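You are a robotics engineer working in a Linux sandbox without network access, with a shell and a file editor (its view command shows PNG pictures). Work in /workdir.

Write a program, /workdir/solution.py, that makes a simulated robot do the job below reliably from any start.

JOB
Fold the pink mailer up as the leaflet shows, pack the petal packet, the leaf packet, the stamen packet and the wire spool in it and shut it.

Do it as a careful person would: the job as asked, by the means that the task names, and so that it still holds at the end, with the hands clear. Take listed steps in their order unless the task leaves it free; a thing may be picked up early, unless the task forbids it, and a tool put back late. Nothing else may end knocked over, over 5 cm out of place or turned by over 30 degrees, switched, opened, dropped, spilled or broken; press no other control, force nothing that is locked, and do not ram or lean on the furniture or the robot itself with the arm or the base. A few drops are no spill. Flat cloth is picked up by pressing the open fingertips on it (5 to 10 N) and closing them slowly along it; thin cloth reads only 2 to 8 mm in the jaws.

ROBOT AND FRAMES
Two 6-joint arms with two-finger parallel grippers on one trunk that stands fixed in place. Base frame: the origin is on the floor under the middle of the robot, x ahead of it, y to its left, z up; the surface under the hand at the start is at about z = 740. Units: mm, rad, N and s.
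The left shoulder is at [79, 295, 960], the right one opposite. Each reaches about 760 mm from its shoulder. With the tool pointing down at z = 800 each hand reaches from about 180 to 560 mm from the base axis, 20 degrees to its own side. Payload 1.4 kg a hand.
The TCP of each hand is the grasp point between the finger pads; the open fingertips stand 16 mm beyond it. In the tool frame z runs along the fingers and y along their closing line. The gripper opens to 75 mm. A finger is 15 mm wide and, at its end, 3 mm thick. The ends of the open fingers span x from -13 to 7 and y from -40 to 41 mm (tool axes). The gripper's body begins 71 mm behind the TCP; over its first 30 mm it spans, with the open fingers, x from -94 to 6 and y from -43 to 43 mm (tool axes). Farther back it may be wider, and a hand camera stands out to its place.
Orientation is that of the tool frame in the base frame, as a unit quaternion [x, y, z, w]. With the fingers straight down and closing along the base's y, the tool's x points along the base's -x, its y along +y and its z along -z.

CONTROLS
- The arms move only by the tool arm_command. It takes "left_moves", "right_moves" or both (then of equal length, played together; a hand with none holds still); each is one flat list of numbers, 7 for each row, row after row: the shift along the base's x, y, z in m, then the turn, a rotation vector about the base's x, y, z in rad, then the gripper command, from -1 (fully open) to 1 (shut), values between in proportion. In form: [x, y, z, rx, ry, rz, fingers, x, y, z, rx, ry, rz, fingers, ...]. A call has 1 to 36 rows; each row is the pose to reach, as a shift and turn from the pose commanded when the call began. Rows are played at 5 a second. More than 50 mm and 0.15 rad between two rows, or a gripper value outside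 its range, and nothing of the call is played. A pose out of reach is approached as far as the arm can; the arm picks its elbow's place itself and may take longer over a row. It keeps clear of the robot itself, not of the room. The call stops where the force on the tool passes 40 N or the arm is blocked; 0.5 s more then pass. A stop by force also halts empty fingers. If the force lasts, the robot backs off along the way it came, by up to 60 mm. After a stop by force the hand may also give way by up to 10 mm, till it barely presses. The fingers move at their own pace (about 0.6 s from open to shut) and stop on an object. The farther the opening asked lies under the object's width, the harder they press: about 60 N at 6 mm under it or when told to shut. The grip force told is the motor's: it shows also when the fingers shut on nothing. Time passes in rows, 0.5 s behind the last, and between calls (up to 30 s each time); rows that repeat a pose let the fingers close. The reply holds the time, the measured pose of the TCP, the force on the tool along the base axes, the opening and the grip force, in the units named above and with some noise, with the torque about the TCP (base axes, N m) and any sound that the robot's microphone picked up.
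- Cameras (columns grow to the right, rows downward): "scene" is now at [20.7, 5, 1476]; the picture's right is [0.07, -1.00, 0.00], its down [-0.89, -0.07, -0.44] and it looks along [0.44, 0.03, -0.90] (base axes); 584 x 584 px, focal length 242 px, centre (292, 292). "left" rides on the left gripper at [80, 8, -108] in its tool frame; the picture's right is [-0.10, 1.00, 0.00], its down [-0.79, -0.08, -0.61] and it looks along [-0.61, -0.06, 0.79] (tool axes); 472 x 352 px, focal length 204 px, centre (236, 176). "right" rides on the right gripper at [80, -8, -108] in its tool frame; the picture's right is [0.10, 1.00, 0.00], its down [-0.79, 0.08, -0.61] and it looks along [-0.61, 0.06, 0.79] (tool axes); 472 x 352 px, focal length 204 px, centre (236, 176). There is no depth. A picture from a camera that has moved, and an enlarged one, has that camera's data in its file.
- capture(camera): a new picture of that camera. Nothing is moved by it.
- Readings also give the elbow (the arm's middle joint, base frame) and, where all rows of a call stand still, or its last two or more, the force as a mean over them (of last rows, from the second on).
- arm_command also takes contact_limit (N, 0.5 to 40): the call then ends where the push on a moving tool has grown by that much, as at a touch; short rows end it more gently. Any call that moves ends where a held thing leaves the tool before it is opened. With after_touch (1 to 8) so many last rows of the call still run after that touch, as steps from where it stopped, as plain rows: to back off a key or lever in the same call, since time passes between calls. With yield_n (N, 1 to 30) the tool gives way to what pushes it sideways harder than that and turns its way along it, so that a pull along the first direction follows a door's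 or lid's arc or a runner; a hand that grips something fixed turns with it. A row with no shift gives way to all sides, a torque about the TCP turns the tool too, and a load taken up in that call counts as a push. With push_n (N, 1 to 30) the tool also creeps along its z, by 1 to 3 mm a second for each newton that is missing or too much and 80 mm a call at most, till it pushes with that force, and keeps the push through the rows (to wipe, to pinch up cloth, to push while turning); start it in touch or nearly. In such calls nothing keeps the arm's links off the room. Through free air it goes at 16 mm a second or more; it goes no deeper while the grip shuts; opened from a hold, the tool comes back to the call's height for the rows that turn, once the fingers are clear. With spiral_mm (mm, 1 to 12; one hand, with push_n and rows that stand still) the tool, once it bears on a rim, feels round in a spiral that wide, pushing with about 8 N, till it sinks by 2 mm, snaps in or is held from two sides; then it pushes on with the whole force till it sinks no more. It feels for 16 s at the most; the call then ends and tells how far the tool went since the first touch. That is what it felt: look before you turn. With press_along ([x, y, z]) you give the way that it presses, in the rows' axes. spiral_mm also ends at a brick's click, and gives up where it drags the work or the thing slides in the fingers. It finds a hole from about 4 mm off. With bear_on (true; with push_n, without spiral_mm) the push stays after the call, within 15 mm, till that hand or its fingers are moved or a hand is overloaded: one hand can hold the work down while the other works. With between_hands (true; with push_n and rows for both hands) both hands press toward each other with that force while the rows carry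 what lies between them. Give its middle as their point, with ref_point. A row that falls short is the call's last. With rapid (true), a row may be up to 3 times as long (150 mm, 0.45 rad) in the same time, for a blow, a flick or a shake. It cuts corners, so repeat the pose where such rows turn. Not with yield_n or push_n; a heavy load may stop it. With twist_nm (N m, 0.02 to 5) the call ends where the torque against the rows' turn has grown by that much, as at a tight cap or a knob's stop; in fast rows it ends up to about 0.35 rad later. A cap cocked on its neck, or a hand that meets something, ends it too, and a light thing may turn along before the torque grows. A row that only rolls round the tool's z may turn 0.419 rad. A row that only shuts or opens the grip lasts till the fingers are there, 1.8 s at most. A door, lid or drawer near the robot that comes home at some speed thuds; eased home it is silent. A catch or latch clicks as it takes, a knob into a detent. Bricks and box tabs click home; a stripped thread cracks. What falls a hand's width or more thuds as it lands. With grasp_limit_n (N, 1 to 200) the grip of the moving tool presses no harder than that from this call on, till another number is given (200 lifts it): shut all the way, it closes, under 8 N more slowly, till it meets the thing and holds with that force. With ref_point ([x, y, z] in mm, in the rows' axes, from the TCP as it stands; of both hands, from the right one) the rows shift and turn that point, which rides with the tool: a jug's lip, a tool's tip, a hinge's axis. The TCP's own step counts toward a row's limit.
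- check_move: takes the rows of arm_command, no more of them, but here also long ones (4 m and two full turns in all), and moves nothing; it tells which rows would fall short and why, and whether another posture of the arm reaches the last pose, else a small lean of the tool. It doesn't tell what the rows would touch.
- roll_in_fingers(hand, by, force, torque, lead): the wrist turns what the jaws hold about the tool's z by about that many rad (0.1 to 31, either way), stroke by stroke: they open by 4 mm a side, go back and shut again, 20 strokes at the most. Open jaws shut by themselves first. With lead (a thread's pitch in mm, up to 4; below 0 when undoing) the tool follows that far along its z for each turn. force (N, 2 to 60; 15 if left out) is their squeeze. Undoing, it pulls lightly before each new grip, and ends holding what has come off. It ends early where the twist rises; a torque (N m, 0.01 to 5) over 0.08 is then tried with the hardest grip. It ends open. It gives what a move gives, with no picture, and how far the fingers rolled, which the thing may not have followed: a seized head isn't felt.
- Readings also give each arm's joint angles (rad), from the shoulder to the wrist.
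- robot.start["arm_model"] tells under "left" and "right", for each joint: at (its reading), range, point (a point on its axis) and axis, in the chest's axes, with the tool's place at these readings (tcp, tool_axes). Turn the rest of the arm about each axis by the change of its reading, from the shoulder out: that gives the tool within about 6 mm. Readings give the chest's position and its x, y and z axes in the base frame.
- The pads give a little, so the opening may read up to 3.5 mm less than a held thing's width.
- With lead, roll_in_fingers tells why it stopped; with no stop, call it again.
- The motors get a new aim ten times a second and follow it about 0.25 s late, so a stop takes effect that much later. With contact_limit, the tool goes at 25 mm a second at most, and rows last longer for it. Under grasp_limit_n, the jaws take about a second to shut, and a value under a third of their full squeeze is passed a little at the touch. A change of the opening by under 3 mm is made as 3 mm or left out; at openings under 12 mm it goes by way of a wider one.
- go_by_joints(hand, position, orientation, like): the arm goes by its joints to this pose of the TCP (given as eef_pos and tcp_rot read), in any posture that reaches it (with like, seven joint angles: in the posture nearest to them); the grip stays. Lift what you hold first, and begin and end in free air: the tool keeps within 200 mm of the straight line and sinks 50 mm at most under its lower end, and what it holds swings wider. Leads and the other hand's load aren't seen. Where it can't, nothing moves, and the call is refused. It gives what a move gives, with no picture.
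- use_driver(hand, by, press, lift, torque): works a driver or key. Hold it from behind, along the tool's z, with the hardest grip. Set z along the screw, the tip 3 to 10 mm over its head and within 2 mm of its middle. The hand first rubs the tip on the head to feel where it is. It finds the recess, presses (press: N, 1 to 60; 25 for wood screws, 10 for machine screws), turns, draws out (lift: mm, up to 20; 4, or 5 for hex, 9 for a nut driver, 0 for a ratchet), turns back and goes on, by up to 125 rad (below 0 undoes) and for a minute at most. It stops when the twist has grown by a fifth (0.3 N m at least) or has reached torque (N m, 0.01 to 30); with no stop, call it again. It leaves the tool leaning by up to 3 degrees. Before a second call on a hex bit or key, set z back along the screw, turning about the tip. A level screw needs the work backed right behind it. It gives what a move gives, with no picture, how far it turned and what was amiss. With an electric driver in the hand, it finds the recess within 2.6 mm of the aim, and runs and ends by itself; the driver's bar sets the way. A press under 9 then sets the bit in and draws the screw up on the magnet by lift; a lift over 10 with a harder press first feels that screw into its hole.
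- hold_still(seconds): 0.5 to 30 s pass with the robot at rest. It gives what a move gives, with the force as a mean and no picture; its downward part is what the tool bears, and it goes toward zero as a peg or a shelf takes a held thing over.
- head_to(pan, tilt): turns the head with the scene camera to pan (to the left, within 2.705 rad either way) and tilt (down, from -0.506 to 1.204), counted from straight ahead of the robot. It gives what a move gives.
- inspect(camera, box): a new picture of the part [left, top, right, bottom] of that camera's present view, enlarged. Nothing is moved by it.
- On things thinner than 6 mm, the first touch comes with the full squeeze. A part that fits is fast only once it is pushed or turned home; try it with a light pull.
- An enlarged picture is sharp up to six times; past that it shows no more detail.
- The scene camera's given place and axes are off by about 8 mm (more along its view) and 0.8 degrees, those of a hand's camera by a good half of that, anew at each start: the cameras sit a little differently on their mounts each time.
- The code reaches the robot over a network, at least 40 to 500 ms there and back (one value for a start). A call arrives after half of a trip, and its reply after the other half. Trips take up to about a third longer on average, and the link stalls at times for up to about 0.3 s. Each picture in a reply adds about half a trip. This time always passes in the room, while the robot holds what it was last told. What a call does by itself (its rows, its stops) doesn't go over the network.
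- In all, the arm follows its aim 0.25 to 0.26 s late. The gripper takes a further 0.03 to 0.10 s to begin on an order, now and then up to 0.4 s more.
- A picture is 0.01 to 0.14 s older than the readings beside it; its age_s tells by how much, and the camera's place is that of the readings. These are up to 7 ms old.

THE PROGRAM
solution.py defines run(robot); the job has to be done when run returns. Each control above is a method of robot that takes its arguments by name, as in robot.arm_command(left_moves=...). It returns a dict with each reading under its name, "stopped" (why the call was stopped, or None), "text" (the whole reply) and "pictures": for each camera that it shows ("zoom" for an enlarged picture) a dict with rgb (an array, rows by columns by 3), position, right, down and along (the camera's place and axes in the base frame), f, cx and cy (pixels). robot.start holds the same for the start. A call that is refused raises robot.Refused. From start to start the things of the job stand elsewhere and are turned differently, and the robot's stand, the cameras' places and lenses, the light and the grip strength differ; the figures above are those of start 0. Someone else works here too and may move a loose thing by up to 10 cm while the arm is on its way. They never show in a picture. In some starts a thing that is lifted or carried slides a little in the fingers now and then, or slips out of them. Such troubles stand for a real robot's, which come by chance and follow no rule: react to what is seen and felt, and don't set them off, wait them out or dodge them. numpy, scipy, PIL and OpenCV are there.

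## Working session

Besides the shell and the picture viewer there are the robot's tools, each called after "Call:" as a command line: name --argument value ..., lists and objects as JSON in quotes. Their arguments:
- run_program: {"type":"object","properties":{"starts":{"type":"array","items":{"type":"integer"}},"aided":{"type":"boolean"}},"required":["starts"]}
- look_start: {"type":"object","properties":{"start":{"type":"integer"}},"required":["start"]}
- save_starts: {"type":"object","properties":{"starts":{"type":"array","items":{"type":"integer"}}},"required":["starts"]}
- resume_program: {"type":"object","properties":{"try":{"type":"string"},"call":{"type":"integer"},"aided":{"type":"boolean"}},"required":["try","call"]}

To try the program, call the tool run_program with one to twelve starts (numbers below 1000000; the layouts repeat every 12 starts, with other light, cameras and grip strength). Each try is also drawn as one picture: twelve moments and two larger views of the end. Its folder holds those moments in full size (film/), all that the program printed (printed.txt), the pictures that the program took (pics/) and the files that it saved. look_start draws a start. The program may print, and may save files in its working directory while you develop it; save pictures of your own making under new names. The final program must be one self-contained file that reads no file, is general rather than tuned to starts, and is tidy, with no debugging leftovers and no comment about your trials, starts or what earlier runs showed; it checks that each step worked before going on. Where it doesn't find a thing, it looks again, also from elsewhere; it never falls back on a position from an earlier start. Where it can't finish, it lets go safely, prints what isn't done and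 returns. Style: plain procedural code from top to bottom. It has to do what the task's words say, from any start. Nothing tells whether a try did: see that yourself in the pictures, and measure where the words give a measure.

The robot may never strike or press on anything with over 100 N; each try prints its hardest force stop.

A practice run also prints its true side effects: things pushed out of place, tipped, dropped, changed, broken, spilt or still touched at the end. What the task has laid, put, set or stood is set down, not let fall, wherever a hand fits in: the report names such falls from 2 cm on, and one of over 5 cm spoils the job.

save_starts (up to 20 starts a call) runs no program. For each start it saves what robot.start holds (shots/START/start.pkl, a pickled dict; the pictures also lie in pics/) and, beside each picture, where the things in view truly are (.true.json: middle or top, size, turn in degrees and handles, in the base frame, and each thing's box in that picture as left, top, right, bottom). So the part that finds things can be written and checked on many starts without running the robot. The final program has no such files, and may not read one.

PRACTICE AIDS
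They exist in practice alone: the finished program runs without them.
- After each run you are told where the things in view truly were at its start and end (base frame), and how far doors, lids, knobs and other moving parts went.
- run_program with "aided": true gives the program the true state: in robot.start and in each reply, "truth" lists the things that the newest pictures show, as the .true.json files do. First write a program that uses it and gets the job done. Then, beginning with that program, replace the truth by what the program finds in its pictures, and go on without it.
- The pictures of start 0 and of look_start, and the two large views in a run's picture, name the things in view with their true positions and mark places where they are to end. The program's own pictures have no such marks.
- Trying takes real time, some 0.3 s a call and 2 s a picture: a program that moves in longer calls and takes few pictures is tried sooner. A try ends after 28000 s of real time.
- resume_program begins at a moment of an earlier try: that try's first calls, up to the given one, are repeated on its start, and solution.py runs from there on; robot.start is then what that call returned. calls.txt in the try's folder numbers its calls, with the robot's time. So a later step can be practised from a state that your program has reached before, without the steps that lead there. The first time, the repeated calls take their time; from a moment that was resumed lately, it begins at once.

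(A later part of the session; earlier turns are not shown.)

View /workdir/v.png

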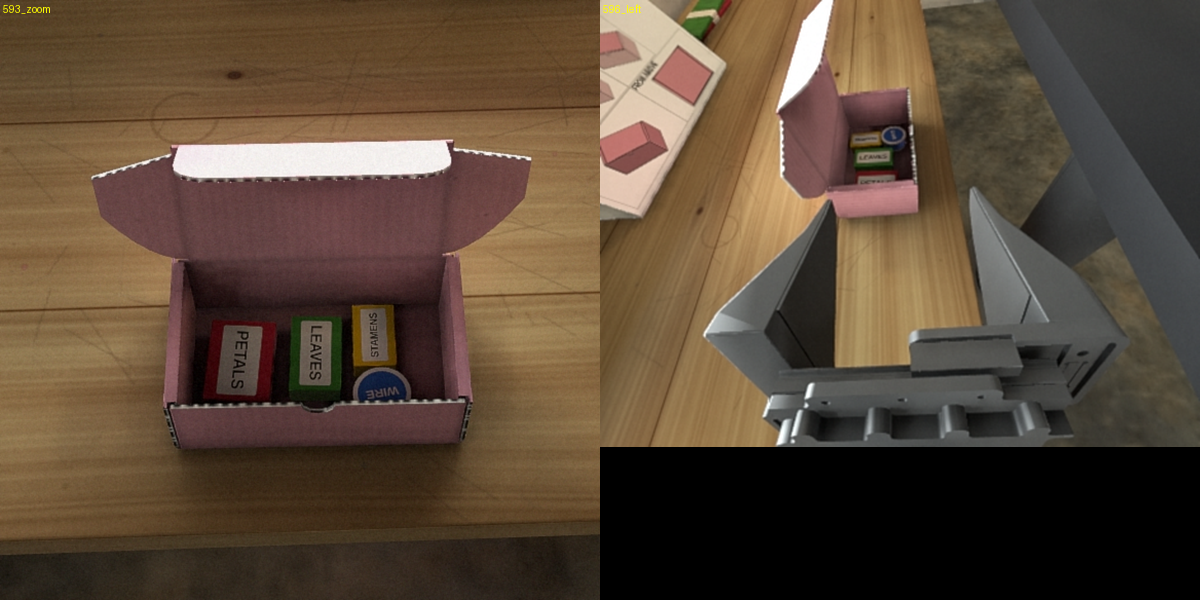

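```bash
cd /workdir; cat src/p3_steps.py
```

```text
# ---------------------------------------------------------------- way points on the card

def beside(h, out, Y, Z=0):
    """A point of the mailer's frame, this far out toward a hand's side."""
    return at(-SIDE[h] * out, Y, Z)


def behind(name, X, Y, gap, angles):
    """The point this far behind the middle of a panel's card, and the way in which a push there folds it."""
    p, normal = on_panel(name, X, Y, angles)
    return p - gap * normal, normal


def finger(p, R, g, toward=-UP):
    """The way point that brings one fingertip of the open hand to p: the one that lies farther toward a direction."""
    offset = np.sign(R[:, 1] @ toward) * g / 2
    return dict(p=p - offset * R[:, 1], R=R, g=g, at=vec(0, offset, 0))


def riding(h, name, X, Y, slant, angles=()):
    """The way point of a hand that has a panel between its jaws. It comes from its own side, and by `slant` from
    the panel's far end."""
    R, t = panel_poses({**mailer, **dict(angles)})[name]
    z, y = level(slant) * (SIDE[h], -1, 0), -SIDE[h] * UP
    return dict(p=t + R @ vec(-SIDE[h] * X, Y, 0), R=R @ np.column_stack([np.cross(y, z), y, z]), at=NONE, v=14)


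def bulge(R, normal):
    """How far the last 22 mm of the shut fingers stand out from their tip in a direction."""
    x, y, z = normal @ R
    return max(abs(y) * (3 + back / 7) + max(6 * x, -(5 + 0.86 * back) * x) - back * z for back in (0, 22))


def spring(angle, length, rest=0):
    """The moment (N mm) with which a crease of this length resists, when it is folded beyond where it rests."""
    return length * np.radians(np.clip(angle - rest, 0, 17 + 0.37 * max(angle - 17, 0)))


def drawn_back(point, distance, **more):
    """A way point on the way to another one, this far back along the fingers."""
    return dict(point, by=-distance * point['R'][:, 2], **more)


def take_panel(ways, grip, distance, g):
    """Bring open jaws round panels, along the fingers, and shut them."""
    move({h: [drawn_back(way, distance, g=g, swing=True, v=40), dict(way, v=20)] for h, way in ways.items()})
    move({h: dict(g=0, n=7) for h in ways}, grasp_limit_n=grip)


def leave(h, g, distance):
    """Way points that open the jaws and draw the hand back along its fingers."""
    return [dict(F=NONE, n=2), dict(g=g, n=3), dict(by=-distance * arms[h]['R'][:, 2], v=20)]


def expect(angles):
    """Note where creases should rest now; from here on, pictures are searched for them."""
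    mailer.update(angles)
    world['creased'] |= set(angles)


# ---------------------------------------------------------------- moving the mailer

def slide_blank(x, y, bearing):
    """Press two fingertips on the flat blank and draw it toward a place."""
    missing = wrap(bearing - mailer['bearing'])
    start, end = at(0, 45), vec(x - 20 * (abs(missing) > 30), y, TABLE) + 45 * level(bearing)
    R = {h: tool(-60 * SIDE[h], 120 * SIDE[h], 22) for h in HANDS}
    for angle in np.clip(2.3 * missing, -75, 75) * (start[0] - end[0] < 60) * vec(1, 0.7, 0.4, 0):
        spots = {h: at(0, 15, 3) + 112 * SIDE[h] * level(90 - angle / 2) for h in HANDS}
        paths = {h: [start + (end - start) * t + turn(UP, angle * t) @ (spots[h] - start) for t in np.linspace(0, 1, 9)]
                 for h in HANDS}
        if all(within_reach(h, p, R[h]) for h in HANDS for p in (spots[h], paths[h][-1])):
            break
    move({h: [dict(p=spots[h] + 60 * UP, R=R[h], g=0, at=NONE, swing=True, v=40), dict(p=spots[h] + 8 * UP)]
          for h in HANDS})
    n = int(max(norm(path[1] - path[0]) for path in paths.values()) / 12) + 1
    move({h: [dict(p=path[0], n=2), dict(F=-3.5 * UP, n=2)]
          + [dict(p=b, F=-3.5 * UP + 1.6 * (b - a) / (norm(b - a) + 0.1), n=n) for a, b in zip(path, path[1:])]
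          + [dict(n=1)] for h, path in paths.items()})
    move({h: [dict(F=NONE, n=2), dict(by=50 * UP, v=20)] for h in HANDS})
    mailer['bearing'] += 0.42 * angle
    mailer['x'], mailer['y'], _ = end - along(0, 45)


def on_front(k, angle=88, lift=0):
    """The way point of the hand that has the front wall between its jaws."""
    X, Y, *stance = arms[k]['hold']
    return dict(p=on_panel('front', X, Y, {'front': angle})[0] + lift * UP, at=NONE, F=NONE,
                R=turn(along(1, 0), 90 - angle) @ aim(*stance))


def take_front(k, X=None):
    """Grip the front wall: with a hand that leans out to its side, or with an upright one at X."""
    Y = -89 if world['packed'] else -80.5
    arms[k]['hold'] = (-38 * SIDE[k], Y, -90 * SIDE[k], 90 * SIDE[k], 35) if X is None else (X, Y, 90)
    take_panel({k: on_front(k, min(90, mailer['front'] + 4))}, grip=40, distance=80, g=60)
    if not 0.3 < opening(k) < 8:
        raise Setback('the front wall is not between the jaws')
    arms[k]['hold'] = (local(where(k)[0])[0], *arms[k]['hold'][1:])


def carry(k, x, y, bearing):
    """Take the mailer to a place by its front wall, and hold it down there."""
    move({k: dict(on_front(k, lift=5), n=2)})
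    mailer.update(x=x, y=y, bearing=bearing, front=88)
    move({k: [dict(on_front(k, lift=5), v=14), dict(on_front(k), n=2), dict(F=-8 * UP, n=2)]})
    feel_place(k)


def feel_place(k):
    """Take the mailer's place from that of the hand on its front wall."""
    p, R = where(k)
    across = R[:, 1] * np.sign(R[:, 1] @ along(0, 1))
    mailer['bearing'] = np.degrees(np.arctan2(across[1], across[0]))
    mailer['x'], mailer['y'], _ = at(0, 0) + p - on_front(k)['p']


def work_place(step):
    """Where the mailer is to lie for a step, with all of it on the table: x, y and the lid's bearing."""
    x, margin, y, bearing = {'front': (390, 135, 40, -60), 'back': (388, 85, 48, -42), 'sides': (410, 115, 0, 0),
                             'lid': (515, 0, 0, 1)}[step]
    return max(x, world['edge'] + margin), y, bearing


def lies_at(x, y, bearing, off=18, askew=6):
    return np.hypot(mailer['x'] - x, mailer['y'] - y) < off and abs(wrap(mailer['bearing'] - bearing)) < askew


# ---------------------------------------------------------------- front and back wall

def pin_floor(k):
    p = at(0, 26, 3)
    move({k: [dict(p=p + 60 * UP, R=aim(90, -30, 25), g=0, at=NONE, swing=True), dict(p=p + 3 * UP, v=20)]},
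         grasp_limit_n=200)
    move({k: [dict(p=p - 2 * UP, n=2), dict(F=-3 * UP, n=2), dict(F=-16 * UP, n=4)]})


def get_under_front():
    """The right hand grips the front wall's edge against a fingertip on the floor, and rolls it up a little;
    a left finger slips under it. Tells whether the grip held."""
    def rolled(angle, g):
        R = turn(along(-1, 0), angle - 2.3) @ aim(90)
        return dict(finger(at(80, -50, 3), R, g, along(0, 1)), n=1)

    flat, start = aim(90, 180, 68), rolled(0, 75)
    move({RIGHT: [drawn_back(start, 70, swing=True, n=0), drawn_back(start, 4, v=20, n=0)],
          LEFT: [dict(finger(at(-80, -135, 60), flat, 75), swing=True), dict(finger(at(-80, -129, 6), flat, 75), v=20)]})
    move({RIGHT: [dict(start, at=0.3 * start['at'], n=2), dict(F=-22 * UP, n=5),
                  dict(rolled(0, 70), at=0.3 * start['at'], g=63, n=4)]}, grasp_limit_n=200)
    move({RIGHT: [dict(rolled(angle, 66), g=g) for angle, g in ((6, 60), (12, 60), (16, 57))]})
    held = world['reply']['right_finger_force'] > 2.5
    if held:
        move({LEFT: dict(finger(at(-80, -103, 5), flat, 75), n=4)})
    move({RIGHT: [dict(by=along(0, -7, 2), g=75, F=NONE, n=4), dict(by=along(0, 15, 50))]})
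    return held


def push_front(angles, R, g, rest):
    for angle in angles:
        p, normal = behind('front', -60, -104.5, 3.5, {'front': angle})
        yield dict(finger(p, R(angle), g), F=normal * 1.2 * spring(angle, 205, rest) / 48, v=12)


def raise_front():
    """Raise the front wall with a finger that lies flat under it."""
    def flat(_):
        return aim(90, 180, 68)

    if not get_under_front():
        move({LEFT: dict(by=60 * UP)})
        return
    expect({'front': 46})
    pin_floor(RIGHT)
    move({LEFT: [*push_front((25, 35, 50, 65, 80, 95, 102), flat, 75, 0)]})
    wait(2)
    move({LEFT: [*push_front((80, 65, 50), flat, 75, 50), dict(by=along(0, -50)), dict(by=50 * UP)],
          RIGHT: [dict(n=6), dict(F=NONE, n=2), dict(by=90 * UP)]})


def fold_front():
    """Bend the front wall well over, so that it stays upright."""
    def steeper(angle):
        return aim(90, 180, np.clip(180 - angle, 48, 55))

    rest = mailer['front']
    start = next(push_front([min(rest, 50) - 8], steeper, 0, 180))
    pin_floor(RIGHT)
    move({LEFT: [dict(start, by=along(0, -45, 50), swing=True), dict(start, by=along(0, -35)), dict(start, v=12)]})
    expect({'front': 82})
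    move({LEFT: [*push_front((50, 65, 80, 100, 110, 120, 130, 138, 146), steeper, 0, rest)]})
    wait(6)
    move({LEFT: [*push_front((130, 115, 100, 85, 70), steeper, 0, 85), dict(by=along(0, -30, 70))],
          RIGHT: [dict(n=10), dict(F=NONE, n=2), dict(by=90 * UP)]})


def raise_back():
    """Lift the mailer by its front wall, lay its lid on a finger, and raise the back wall with that finger."""
    def pushing(angles, rest):
        for angle in angles:
            lever = np.interp(angle, (10, 80), (105, 80))
            p, normal = behind('back', 74, 56.5 + lever, 3, {'back': angle})
            yield dict(finger(p, turn(along(1, 0), 0.6 * max(0, angle - 25)) @ aim(0, -90, 68), 75), v=12,
                       F=normal * (spring(angle, 205, rest) + 24 * level(angle)[0]) / lever)

    take_front(LEFT, -15)
    move({LEFT: dict(on_front(LEFT, 90, 110), v=15)})
    mailer.update(zip(('x', 'y', 'bearing'), work_place('back')))
    move({LEFT: dict(on_front(LEFT, 90, 110), v=12)})
    path = [finger(at(*p), aim(0, -90, 68), 75) for p in ((165, 168, 70), (158, 165, 6), (112, 165, 6), (76, 160, 8))]
    move({RIGHT: [dict(path[0], swing=True), dict(path[1], v=20)]})
    move({RIGHT: path[2:]}, speed=10)
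    move({LEFT: [dict(on_front(LEFT, 90, 15), F=along(0, 0.7), v=15), dict(on_front(LEFT, 90), n=3), dict(n=2)]})
    feel_place(LEFT)
    inner = finger(at(-15, -28, 8), aim(90, 0, 1), 56, along(0, 1))
    move({LEFT: [dict(g=56, n=4), dict(inner, v=8), dict(by=-5 * UP, n=2), dict(F=-16 * UP, n=4)]})
    expect({'back': 56, 'lid': 5, 'left wing': 0, 'right wing': 10})
    move({RIGHT: [*pushing((20, 35, 50, 65, 80, 95, 105), 0)]})
    wait(5)
    move({RIGHT: [*pushing((90, 75, 62), 65), dict(by=along(85, 0), F=NONE)]})
    move({LEFT: leave(LEFT, 56, 85)})


def fold_back():
    """Pin the left side of the blank and bend the back wall well over, so that it stays upright."""
    def pushing(lever, angles, rest):
        for angle in angles:
            p, normal = behind('back', 5, 56.5 + lever, 5, {'back': angle})
            yield dict(p=p, R=aim(45, -45, np.interp(angle, (60, 85, 110, 140), (72, 64, 50, 35))), g=0, v=12,
                       F=normal * 1.2 * (spring(angle, 205, rest) + 24 * level(angle)[0]) / lever)

    rest = mailer['back']
    start = dict(next(pushing(92, [min(rest, 60) - 6], 180)), F=NONE)
    move({RIGHT: [dict(p=at(165, 160, 60), R=aim(30, -60, 66), g=0, at=NONE, swing=True),
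                  dict(p=at(25, 185, 55), R=start['R']), start],
          LEFT: [dict(p=at(-198, -10, 55), R=aim(0, 180, 7), g=52, at=NONE, swing=True), dict(p=at(-198, -10, 8), v=20),
                 dict(by=-6 * UP, n=2), dict(F=-20 * UP, n=4)]}, grasp_limit_n=200)
    expect({'back': 92, 'left back ear': -24, 'right back ear': -24})
    move({RIGHT: [*pushing(92, (55, 70, 85, 100, 110, 120, 130, 138), rest)]})
    wait(2)
    move({RIGHT: [*pushing(92, (120, 105, 90, 70), 80), *pushing(56, [64], 80)]})
    move({RIGHT: [*pushing(56, (85, 100, 115, 130, 140, 150, 160), 70)]})
    wait(4)
    move({RIGHT: dict(F=1.5 * arms[RIGHT]['F'], n=4)})
    wait(8)
    move({RIGHT: [*pushing(56, (140, 120, 105, 90, 75), 92), dict(by=along(60, 50, 30), F=NONE)]})
    move({LEFT: [dict(F=NONE, n=2), dict(by=along(-10, 0, 80))]})


def bring(step):
    take_front(LEFT, -15)
    carry(LEFT, *work_place(step))
    move({LEFT: leave(LEFT, 56, 85)})


# ---------------------------------------------------------------- ears and side walls

def fold_ear(h, name):
    """Push an ear in, well past square, with the shut fingers."""
    def pushing(angles, rest, gap=0):
        for angle in angles:
            stance = (75, 90, 40) if front else [np.interp(angle, (0, 40, 70, 100, 125, 146), column) for column in (
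                (9, 24, 43, 14, 2, 1), (88, 115, 134, 145, 165, 182), (50, 54, 55, 55, 50, 50))]
            R, lever = aim(*stance, h=h), 36 if front else np.interp(angle, (70, 100), (32, 36))
            p, normal = on_panel(name, -(95 + lever) * SIDE[h], -86 if front else 78.5, {name: angle})
            yield dict(p=p - normal * (1.5 + gap + bulge(R, normal)), R=R, g=0, at=NONE, v=12 if front else 7,
                       F=normal * spring(angle, 57, rest) / lever)

    front, rest, out = 'front' in name, mailer[name], -SIDE[h]
    start = next(pushing([min(rest, 0) - 8], 0, 10 if front else 20))
    move({h: [dict(start, by=along(60 * out, 0, 50), swing=True, v=40), dict(start, by=along(30 * out, 0, 5)),
              dict(start, v=20)]}, grasp_limit_n=200)
    expect({name: 88})
    world['tries'][name] += 1
    move({h: [*pushing((min(rest, 0), 10, 30, 50, 70, 85, 100, 115, 128, 138, 146), rest)]})
    wait(4)
    move({h: [*pushing((130, 115, 100, 85, 70), 92), dict(by=along(50 * out, -10, 30), F=NONE)]})


def fold_ears(h, names):
    k = OTHER[h]
    take_front(k)
    for name in names:
        carry(k, work_place('sides')[0], 0, 15 * SIDE[h] * ('back' in name))
        move({k: dict(F=-13 * UP, n=2)})
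        fold_ear(h, name)
    move({k: leave(k, 56, 85)})


def right_lid(h):
    """Grip a wing, pull the back wall upright by it, and bend it and the lid back, out of the side wall's way."""
    def gripping(back, lid, wing):
        return riding(h, name, 110, 183, 35, {'back': back, 'lid': lid, name: wing})

    k, name, x = OTHER[h], h + ' wing', work_place('sides')[0]
    take_front(k)
    carry(k, x - 10, 0, 20 * SIDE[h])
    take_panel({h: gripping(mailer['back'], mailer['lid'], mailer[name])}, grip=40, distance=70, g=70)
    peak = gripping(93, -10, -27)
    crease = (on_panel('lid', -87 * SIDE[h], 119.5, {'back': 93})[0] - peak['p']) @ peak['R']
    move({h: [gripping(85, -3, 0), dict(peak, F=along(0, -3.2), at=crease), dict(n=10)],
          k: [dict(n=2), dict(F=along(0, 2.5, -10), n=5)]})
    expect({'back': 88, 'lid': -3, name: -10})
    move({h: dict(gripping(89, -5, -12), F=along(0, -0.5)), k: dict(F=-8 * UP, n=2)})
    move({h: leave(h, 50, 75)})
    carry(k, x, 0, 0)
    move({k: leave(k, 56, 85)})


def side_angles(h, outer, top, inner):
    return {h + ' outer': outer, h + ' top': top, h + ' inner': inner}


def raise_side(h):
    """Tilt the mailer, lay its side on a finger, and raise the outer wall with that finger."""
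    def pushing(angles, rest):
        for angle in angles:
            angles = side_angles(h, min(angle, 90), max(angle - 90, 0), 0)
            p, normal = behind(h + name, -reach * SIDE[h], -8, 3, angles)
            yield dict(finger(p, flat, 75), F=normal * spring(angle, 115, rest) / (reach - 98), v=12)

    k = OTHER[h]
    name, reach = (' inner', 195) if mailer[h + ' top'] + mailer[h + ' inner'] < 20 else (' outer', 150)
    take_front(k)
    carry(k, *work_place('sides'))
    flat, down = aim(0, 90, 68, h), dict(p=arms[k]['p'], R=arms[k]['R'], n=5)
    tilt, edge = turn(along(0, SIDE[h]), 7.5), beside(k, 98, 0)
    move({h: [dict(finger(beside(h, 250, -8, 70), flat, 75), swing=True),
              dict(finger(beside(h, 245, -8, 8), flat, 75), v=20)],
          k: [dict(F=NONE, n=2), dict(p=edge + tilt @ (down['p'] - edge), R=tilt @ down['R'], n=5)]})
    move({h: dict(finger(beside(h, reach, -8, 10 if reach > 160 else 6), flat, 75), v=12)})
    move({k: [down, dict(F=-12 * UP, n=3)]})
    expect(side_angles(h, 48, mailer[h + ' top'], mailer[h + ' inner']))
    move({h: [*pushing((20, 35, 50, 65, 80, 90, 110), 0)]})
    wait(2)
    move({h: [*pushing((80, 60), 50), dict(by=along(-60 * SIDE[h], 0), F=NONE)]})
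    move({k: leave(k, 56, 85)})


def fold_side(h):
    """Fold the inner wall over the ears and down, pinch the two walls together and press their tabs home."""
    def pushing(outer, top, inner, g, lean, force):
        p, normal = behind(h + ' inner', -213 * SIDE[h], -8, 4, side_angles(h, outer, top, inner))
        R = turn(along(0, -SIDE[h]), lean) @ aim(0, 180, 35, h)
        return dict(finger(p, R, g, along(SIDE[h], 0)), F=normal * force, v=10)

    def astride(outer):
        p, normal = behind(h + ' outer', -147 * SIDE[h], -8, 4, {h + ' outer': outer})
        R = turn(along(0, -SIDE[h]), min(90 - outer, 38)) @ aim(0, 180, 35, h)
        return dict(finger(p, R, 52, -normal), F=normal * spring(outer, 115, rest) / 49, v=10)

    k, rest = OTHER[h], mailer[h + ' outer']
    if mailer[h + ' top'] + mailer[h + ' inner'] < 50:
        way = [pushing(*stage) for stage in (
            (38, 0, 0, 52, 38, 0), (55, 0, 0, 52, 32, 0.3), (72, 0, 0, 56, 22, 0.6), (90, 0, 0, 62, 12, 1),
            (90, 25, 15, 62, 5, 2), (90, 45, 30, 62, 0, 2), (90, 60, 45, 62, 0, 2))]
        approach = along(-45 * SIDE[h], 0, 10)
    else:
        way = [astride(outer) for outer in np.linspace(rest - 8, 92, 5)]
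        approach = -60 * way[0]['R'][:, 2]
    take_front(k)
    carry(k, *work_place('sides'))
    move({h: [dict(way[0], by=approach, swing=True, v=30), dict(way[0], v=15)], k: dict(F=-12 * UP, n=3)},
         grasp_limit_n=200)
    expect(side_angles(h, 50, 40, 60))
    world['listening'] = h
    move({h: way[1:]})
    move({h: [pushing(90, top, inner, g, 0, 2)
              for top, inner, g in ((75, 50, 56), (80, 60, 45), (80, 75, 34), (80, 86, 26))]})
    down = local(where(h)[0])[2] < 42
    if not down:
        expect(side_angles(h, 52, 60, 5))
    for grip in (10, 13, 9):
        if down and not locked(h):
            pinch_side(h, grip)
    move({h: leave(h, 40, 70)})
    move({k: leave(k, 56, 85)})


def pinch_side(h, grip):
    """Squeeze the two walls together while lifting the tabs over the floor. Then slide a light grip down them,
    which draws the tabs into their slots."""
    move({h: [dict(p=beside(h, 95, -8, 23), R=aim(0, 180, 28, h), g=18, F=NONE, at=NONE, n=3),
              dict(by=4 * UP, g=0, n=3), dict(n=8)]}, grasp_limit_n=40)
    if opening(h) < 11:
        expect(side_angles(h, 90, 75, 105))
        move({h: dict(g=14, n=3)})
        move({h: dict(g=0, n=8)}, grasp_limit_n=grip)
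    for force in (15, 20, 24):
        if not locked(h) and opening(h) < 11 and local(where(h)[0])[2] > 20:
            move({h: [dict(F=-force * UP, n=4), dict(n=1)]})
    move({h: [dict(F=NONE, n=3), dict(g=18, n=2)]})


def locked(h):
    return world['clicks'][h] >= 2


def press_side(h):
    """Press on the top of a side wall till its tabs click."""
    world['listening'] = h
    move({h: [dict(p=beside(h, 93, -20, 95), R=aim(-90, 90, 10, h), g=16, at=NONE, swing=True),
              dict(p=beside(h, 93, -20, 70), v=15)]}, grasp_limit_n=200)
    move({h: [dict(by=-5 * UP, n=2), dict(F=-10 * UP, n=3)]})
    for force in (16, 21, 25, 29):
        if not locked(h):
            move({h: [dict(F=-force * UP, n=3), dict(n=1)]})
    move({h: [dict(F=NONE, n=3), dict(by=50 * UP, v=20)]})


# ---------------------------------------------------------------- the lid

def fold_tuck():
    """Grip the tuck flap from the side and bend it well over."""
    def gripping(lid, tuck, force=0):
        return dict(riding(LEFT, 'tuck', 62, 260, 40, {'lid': lid, 'tuck': tuck}), F=along(0, force))

    take_front(RIGHT)
    carry(RIGHT, 410, -15, -10)
    start = gripping(mailer['lid'], mailer['tuck'])
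    move({LEFT: [dict(start, by=along(-55, 0), g=60, swing=True, v=40), dict(start, v=20)]})
    move({LEFT: dict(g=0, n=6)}, grasp_limit_n=40)
    expect({'tuck': 66, 'lid': -6})
    move({LEFT: [gripping(*stage) for stage in ((8, 20), (10, 45), (0, 70, 1), (-14, 93, 2), (-28, 116, 2.8))]})
    wait(5)
    move({LEFT: [gripping(-10, 90, 1), gripping(2, 66)]})
    move({LEFT: leave(LEFT, 40, 60)})
    carry(RIGHT, 420, 0, 0)
    move({RIGHT: leave(RIGHT, 56, 85)})


def fold_wings():
    """Grip both wings, fold them in and lead them into the box; then lower the lid on by its edge."""
    def gripping(h, wing, lid, x, slant=32, force=0):
        angles = {h + ' wing': wing, 'lid': lid, 'x': x}
        return dict(riding(h, h + ' wing', 125, 174, slant, angles), F=-force * UP)

    def release(h):
        return [dict(g=22, F=NONE, n=3), dict(by=-40 * arms[h]['R'][:, 2], v=15), dict(by=along(-60 * SIDE[h], 0, 30))]

    def over_edge(lid, height=0, force=0):
        return dict(p=on_panel('lid', 20, 229.6, {'lid': lid})[0] + (height - 1) * UP, R=aim(70, -125, 35), g=18,
                    F=-force * UP, v=12)

    x = mailer['x']
    take_panel({h: gripping(h, mailer[h + ' wing'], mailer['lid'], x) for h in HANDS}, grip=25, distance=50, g=50)
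    expect({'lid': 45, 'left wing': 88, 'right wing': 88})
    mailer.update(x=535, y=0, bearing=0)
    for stages in (((15, 0, x), (35, 0, 450), (55, 0, 480), (75, 2, 515), (92, 7, 535)),
                   ((92, 17, 535, 32, 0.5), (92, 27, 535, 33, 1))):
        move({h: [dict(gripping(h, *stage), n=4) for stage in stages] for h in HANDS})
    move({LEFT: dict(F=-2.5 * UP, n=3), RIGHT: release(RIGHT)})
    move({RIGHT: [dict(over_edge(26, 40), by=along(60, 0), swing=True, v=30), over_edge(26, 30), over_edge(26, 3),
                  over_edge(30, 0, 2)]})
    move({LEFT: release(LEFT)})
    move({RIGHT: [over_edge(lid, 0, 3) for lid in (38, 47, 57)]})
    wait(5)
    move({RIGHT: [dict(by=30 * UP, F=NONE, v=5), dict(by=along(40, 0, 50))]})


def on_wall(h, out, Z, g=13):
    """The way point of a hand that lies nearly level beside the box, by its upper fingertip."""
    return finger(beside(h, out, 0, Z), aim(15, 105, 62, h), g, UP)


def pin_walls(hands, out, force):
    """Bring the jaws astride the outer top edge of side walls, and press down there."""
    Z = 72 - 2 * (world['tries']['pin'] % 3)
    move({h: [dict(on_wall(h, 150, 85, 17), swing=True), dict(on_wall(h, 106, Z, 17), v=20)] for h in hands},
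         grasp_limit_n=200)
    move({h: [dict(by=UP * (arms[h]['p'] - where(h)[0]), n=2), dict(by=along((106 - out) * SIDE[h], 0), n=4),
              dict(on_wall(h, out, 66), n=3), dict(F=-force * UP, n=5)] for h in hands})


def unpin(h):
    return [dict(F=NONE, n=4), dict(by=along(-45 * SIDE[h], 0, 25))]


def as_told(h, tolerance=10):
    return norm(where(h)[0] - arms[h]['p']) < tolerance


def draw_box():
    """Press lightly on both side walls and draw the box to where the hands can shut it."""
    pin_walls(HANDS, 91, 4)
    before = at(0, 0)
    mailer.update(zip(('x', 'y', 'bearing'), work_place('lid')))
    drag = 2.2 * (at(0, 0) - before) / (norm(at(0, 0) - before) + 1)
    move({h: [dict(F=drag - 4 * UP, n=1), dict(on_wall(h, 91, 66), n=10), dict(n=2), *unpin(h)] for h in HANDS})


def from_front(lean):
    R = aim(90, 180, lean)
    return turn(R[:, 1] * np.sign(R[2, 1]), 15) @ R


def on_lid(lid, force, g=60):
    """The way point of the right hand's upper finger on the lid."""
    p, normal = behind('lid', -15, 209, 2.5, {'lid': lid})
    return dict(finger(p, from_front(30), g, UP), F=normal * force, n=3)


def tuck_in():
    """Pin the box, push the tuck flap in behind the front wall with one finger and lower the lid with the other."""
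    def on_tuck(lid, tuck, gap=0, g=50, lowering=0):
        p, normal = on_panel('tuck', -20, 263, {'lid': lid, 'tuck': tuck})
        moment = 164 * np.clip(np.radians(tuck - rest + 22), 0, 0.58 + 0.004 * tuck) * (tuck > rest)
        down, back, _ = level(min(tuck + lid - 90, 55))
        return dict(finger(p - normal * (gap + 3 + 3 * max(0, -normal[2] - 0.6)), from_front(48), g), n=3,
                    F=moment / 34 * along(0, back, -down) + lowering * along(0, -0.67, -0.74))

    lid, rest, peak = mailer['lid'], mailer['tuck'], min(116 + 6 * world['tries']['lift_lid',], 128)
    pin_walls([LEFT], 87, 15)
    if not as_told(LEFT):
        world['tries']['pin'] += 1
        move({LEFT: unpin(LEFT)})
        return
    move({RIGHT: [dict(on_tuck(lid, rest, 50), swing=True, n=0), dict(on_tuck(lid, rest, 8), v=20, n=0)]})
    move({RIGHT: [on_tuck(*stage) for stage in ((lid, rest), (lid + 1, 80), (lid + 2, 92), (46, 104), (47, peak))]})
    move({RIGHT: [on_tuck(lid, tuck, 0, 34, lowering) for lid, tuck, lowering in (
        (49, peak, 0.5), (55, peak, 1), (62, peak - 2, 1.5), (68, peak - 4, 1.5))]})
    if as_told(LEFT) and local(where(RIGHT)[0])[2] < 104:
        move({RIGHT: [dict(on_lid(69, 3, 36), n=4), on_lid(71, 3)]})
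        move({RIGHT: on_lid(82, 3)})
        if as_told(RIGHT, 15):
            expect({'lid': 90, 'tuck': 90})
            move({LEFT: unpin(LEFT)})
            press_home()
            return
    else:
        move({RIGHT: on_tuck(45, 95)})
    move({RIGHT: [on_tuck(45, 65, 15), on_tuck(45, 65, 60)]})
    move({LEFT: unpin(LEFT)})


def press_home():
    move({RIGHT: [on_lid(90, 3.5), on_lid(92, 7)]})
    wait(5)
    move({RIGHT: [dict(F=NONE, n=3), dict(by=along(0, -10, 15), v=5), dict(by=along(30, -10, 70))]})


def press_lid():
    """Press down a lid whose tuck flap is in."""
    start = on_lid(mailer['lid'], 0)
    move({RIGHT: [dict(start, by=along(0, -20, 60), swing=True, n=0), dict(start, by=10 * UP, n=0), start]})
    expect({'lid': 90, 'tuck': 90})
    press_home()


def lift_lid():
    """Raise the lid again with a finger under its tuck flap, which has missed the box."""
    def under(lid, gap=0):
        edge = on_panel('tuck', 0, 286.6, {'lid': lid})[0]
        return dict(finger(edge + along(0, 18, -7 - gap), aim(90, 180, 72), 75), v=10)

    lid = mailer['lid']
    move({RIGHT: [dict(under(lid, 18), by=along(0, -60), swing=True, v=30), under(lid, 18)]})
    move({RIGHT: [dict(under(angle), F=0.6 * UP) for angle in (lid, 55, 42, 30)]})
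    move({RIGHT: [under(42), dict(under(55), F=NONE), dict(by=along(0, -60))]})
    expect({'lid': 48})
```

```bash
cd /workdir; time OMP_NUM_THREADS=1 python3 dev/lidv.py 073 2>&1 | tail -30; cat dev/rp.py; cat dev/x201.py
```

```text
-30 20 19 mean [-2.6 59.3  0.8 -7.   0.5 -7.4 -0.1] sd [ 2.8 14.3  3.  12.4  3.  13.1  2.8] max [ 6.6 64.8  6.7 25.6  6.2 25.6  8.5]
20 75 12 mean [46.3 65.4  2.3 -2.2  1.8 -1.8 -0.2] sd [ 6.  11.8  0.7  0.9  0.8  1.4  0.6] max [ 64.7 104.2   3.1   4.    2.9   4.    1.5]
75 100 14 mean [91.3 88.3 -2.3 -0.4 -3.1  0.6  0.3] sd [0.1 0.1 3.4 4.1 3.5 4.2 0.4] max [91.5 88.4  8.   7.8  8.3  7.8  1. ]
073_start158 436 0 60 2 -6 2 -24 0
073_start158 467 91 88 0 -4 -8 7 0
073_start200 410 1 62 -4 4 -6 7 -4
073_start201 443 91 88 0 -4 -8 1 0
073_start208 484 1 60 -7 13 -6 14 2
073_start61 476 92 88 -8 3 -7 2 1
073_start61 485 92 88 -6 2 -8 2 0
073_start67 428 0 61 2 -26 2 -26 0
073_start67 446 -5 64 2 -21 2 -22 0
073_start67 464 -6 64 3 -22 3 -21 0
073_start67 482 -6 64 2 -21 3 -22 0
073_start67 500 -6 65 2 -22 2 -21 0
073_start67 518 -6 65 3 -23 3 -22 0
073_start67 536 -7 65 3 -23 3 -21 0
# offline replay of the vision of any run (needs shots/START/start.pkl or an arm model)
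import sys,json,glob,pickle,os,time
for f in ('p1_core','p2_vision','p3_steps','p4_things','p5_main'): exec(compile(open('/workdir/src/%s.py'%f).read(),f,'exec'))
np.set_printoptions(precision=1,suppress=True,linewidth=220)
def load(f):
    p=json.load(open(f+'.json')); p['rgb']=cv2.imread(f+'.png')[...,::-1].copy(); return p
class Fake:
    Refused=RuntimeError
def files(run,kind): return [f[:-4] for f in sorted(glob.glob('/workdir/runs/%s/pics/*_%s.png'%(run,kind)),key=lambda f:int(f.split('/')[-1].split('_')[0])) if not f.split('/')[-1].startswith('000')]
R_={}
def hview(h,f):
    v=as_view(load(f)); t,A=R_[h]; R=v['axes']@A.T; R=Rotation.from_matrix(R).as_matrix(); p=v['position']-R@t
    arms[h]['true'],keep=arms[h]['read'],arms[h]['true']; q=posture(h,p,R)[0]; arms[h]['true']=keep
    w=torques(arms[h]['read'],q,NONE,NONE)[1]
    return dict(v,position=t,axes=A,q=q+FLEX*w)
def zview(f): return shifted(as_view(load(f)),world['scene errors'])
def setup(run,hands=HANDS):
    global table_view,mailer_view,hand_view,move,stand_by
    s=int(run.split('start')[1]); r=Fake(); r.start=pickle.load(open('/workdir/shots/%d/start.pkl'%s,'rb')); world.clear(); mailer.clear(); begin(r)
    for h in HANDS:
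        v=as_view(r.start['pictures'][h]); p,R=pose(arms[h]['read'],motor_angles(h)); R_[h]=((v['position']-p)@R,R.T@v['axes'])
    Z=files(run,'zoom'); table_view=lambda: zview(Z[0]); mailer_view=lambda: zview(Z[1]); move=stand_by=lambda *a,**k: None
    survey(); calibrate_scene_camera(); world['edge']=table_edge()
    for h in hands:
        it=iter(files(run,h)); hand_view=lambda h: hview(h,next(it)); calibrate_arm(h)
def draw(view,shape,f,size=420):
    im=load(f)['rgb']; k=size/max(im.shape[:2]); im=cv2.resize(im,None,fx=k,fy=k)
    for o,(R,t) in zip(OUTLINES,panel_poses(shape).values()): cv2.polylines(im,[np.int32(8*k*project(view,o@R.T+t))],True,(0,255,0),1,cv2.LINE_AA,3)
    fa=cv2.resize(np.uint8(127+127*view['faces']),im.shape[1::-1]); out=np.zeros((size,2*size,3),np.uint8); out[:im.shape[0],:im.shape[1]]=im; out[:im.shape[0],size:size+im.shape[1]]=fa[...,None]; return out
def closed(x,y,b,**k):
    s=dict(x=x,y=y,bearing=b,front=90,back=90,lid=45,tuck=66)
    for h in HANDS: s.update({h+' front ear':90,h+' back ear':90,h+' wing':88,**side_angles(h,90,81,99)})
    return {**s,**k}
def sh(s,keys=('x','y','bearing','lid','tuck','left wing','right wing')): return ' '.join('%s=%.0f'%(k,s[k]) for k in keys)
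exec(open('dev/rp.py').read())
run='068_start201'; setup(run); P='/workdir/runs/%s/pics/'%run
print(world['scene errors'],world['colours'],arms[LEFT]['colours'],arms[LEFT]['errors'][12:15],arms[RIGHT]['errors'][12:15])
creases=['lid','tuck','left wing','right wing']; outs=[]
for z,l,exp in ((452,454,closed(420,0,0,lid=-6,**{'left wing':0,'right wing':-10})),(468,470,closed(535,0,0))):
    mailer.update(exp); v=mark_card(zview(P+'%d_zoom'%z)); s=fit_shape([v],dict(exp),creases); print(sh(s),unexplained(v,s))
    sv=mark_card(placed(hview(LEFT,P+'%d_left'%l),arms[LEFT]['true'],arms[LEFT]['errors']),arms[LEFT]['colours'])
    s=fit_shape([v,sv],{**s,**{n:exp[n] for n in creases}},creases); print(sh(s),likeness(v,s),likeness(sv,s))
    outs.append(np.hstack([draw(v,s,P+'%d_zoom'%z),draw(sv,s,P+'%d_left'%l)]))
cv2.imwrite('v.png',np.vstack(outs)[...,::-1])
for w in(0,8,20,35,50,65,80,88): print(w,*['%.0f'%likeness(u,{**s,'right wing':w}) for u in(v,sv)])
real	0m35.142s
user	0m59.527s
sys	0m0.353s
```

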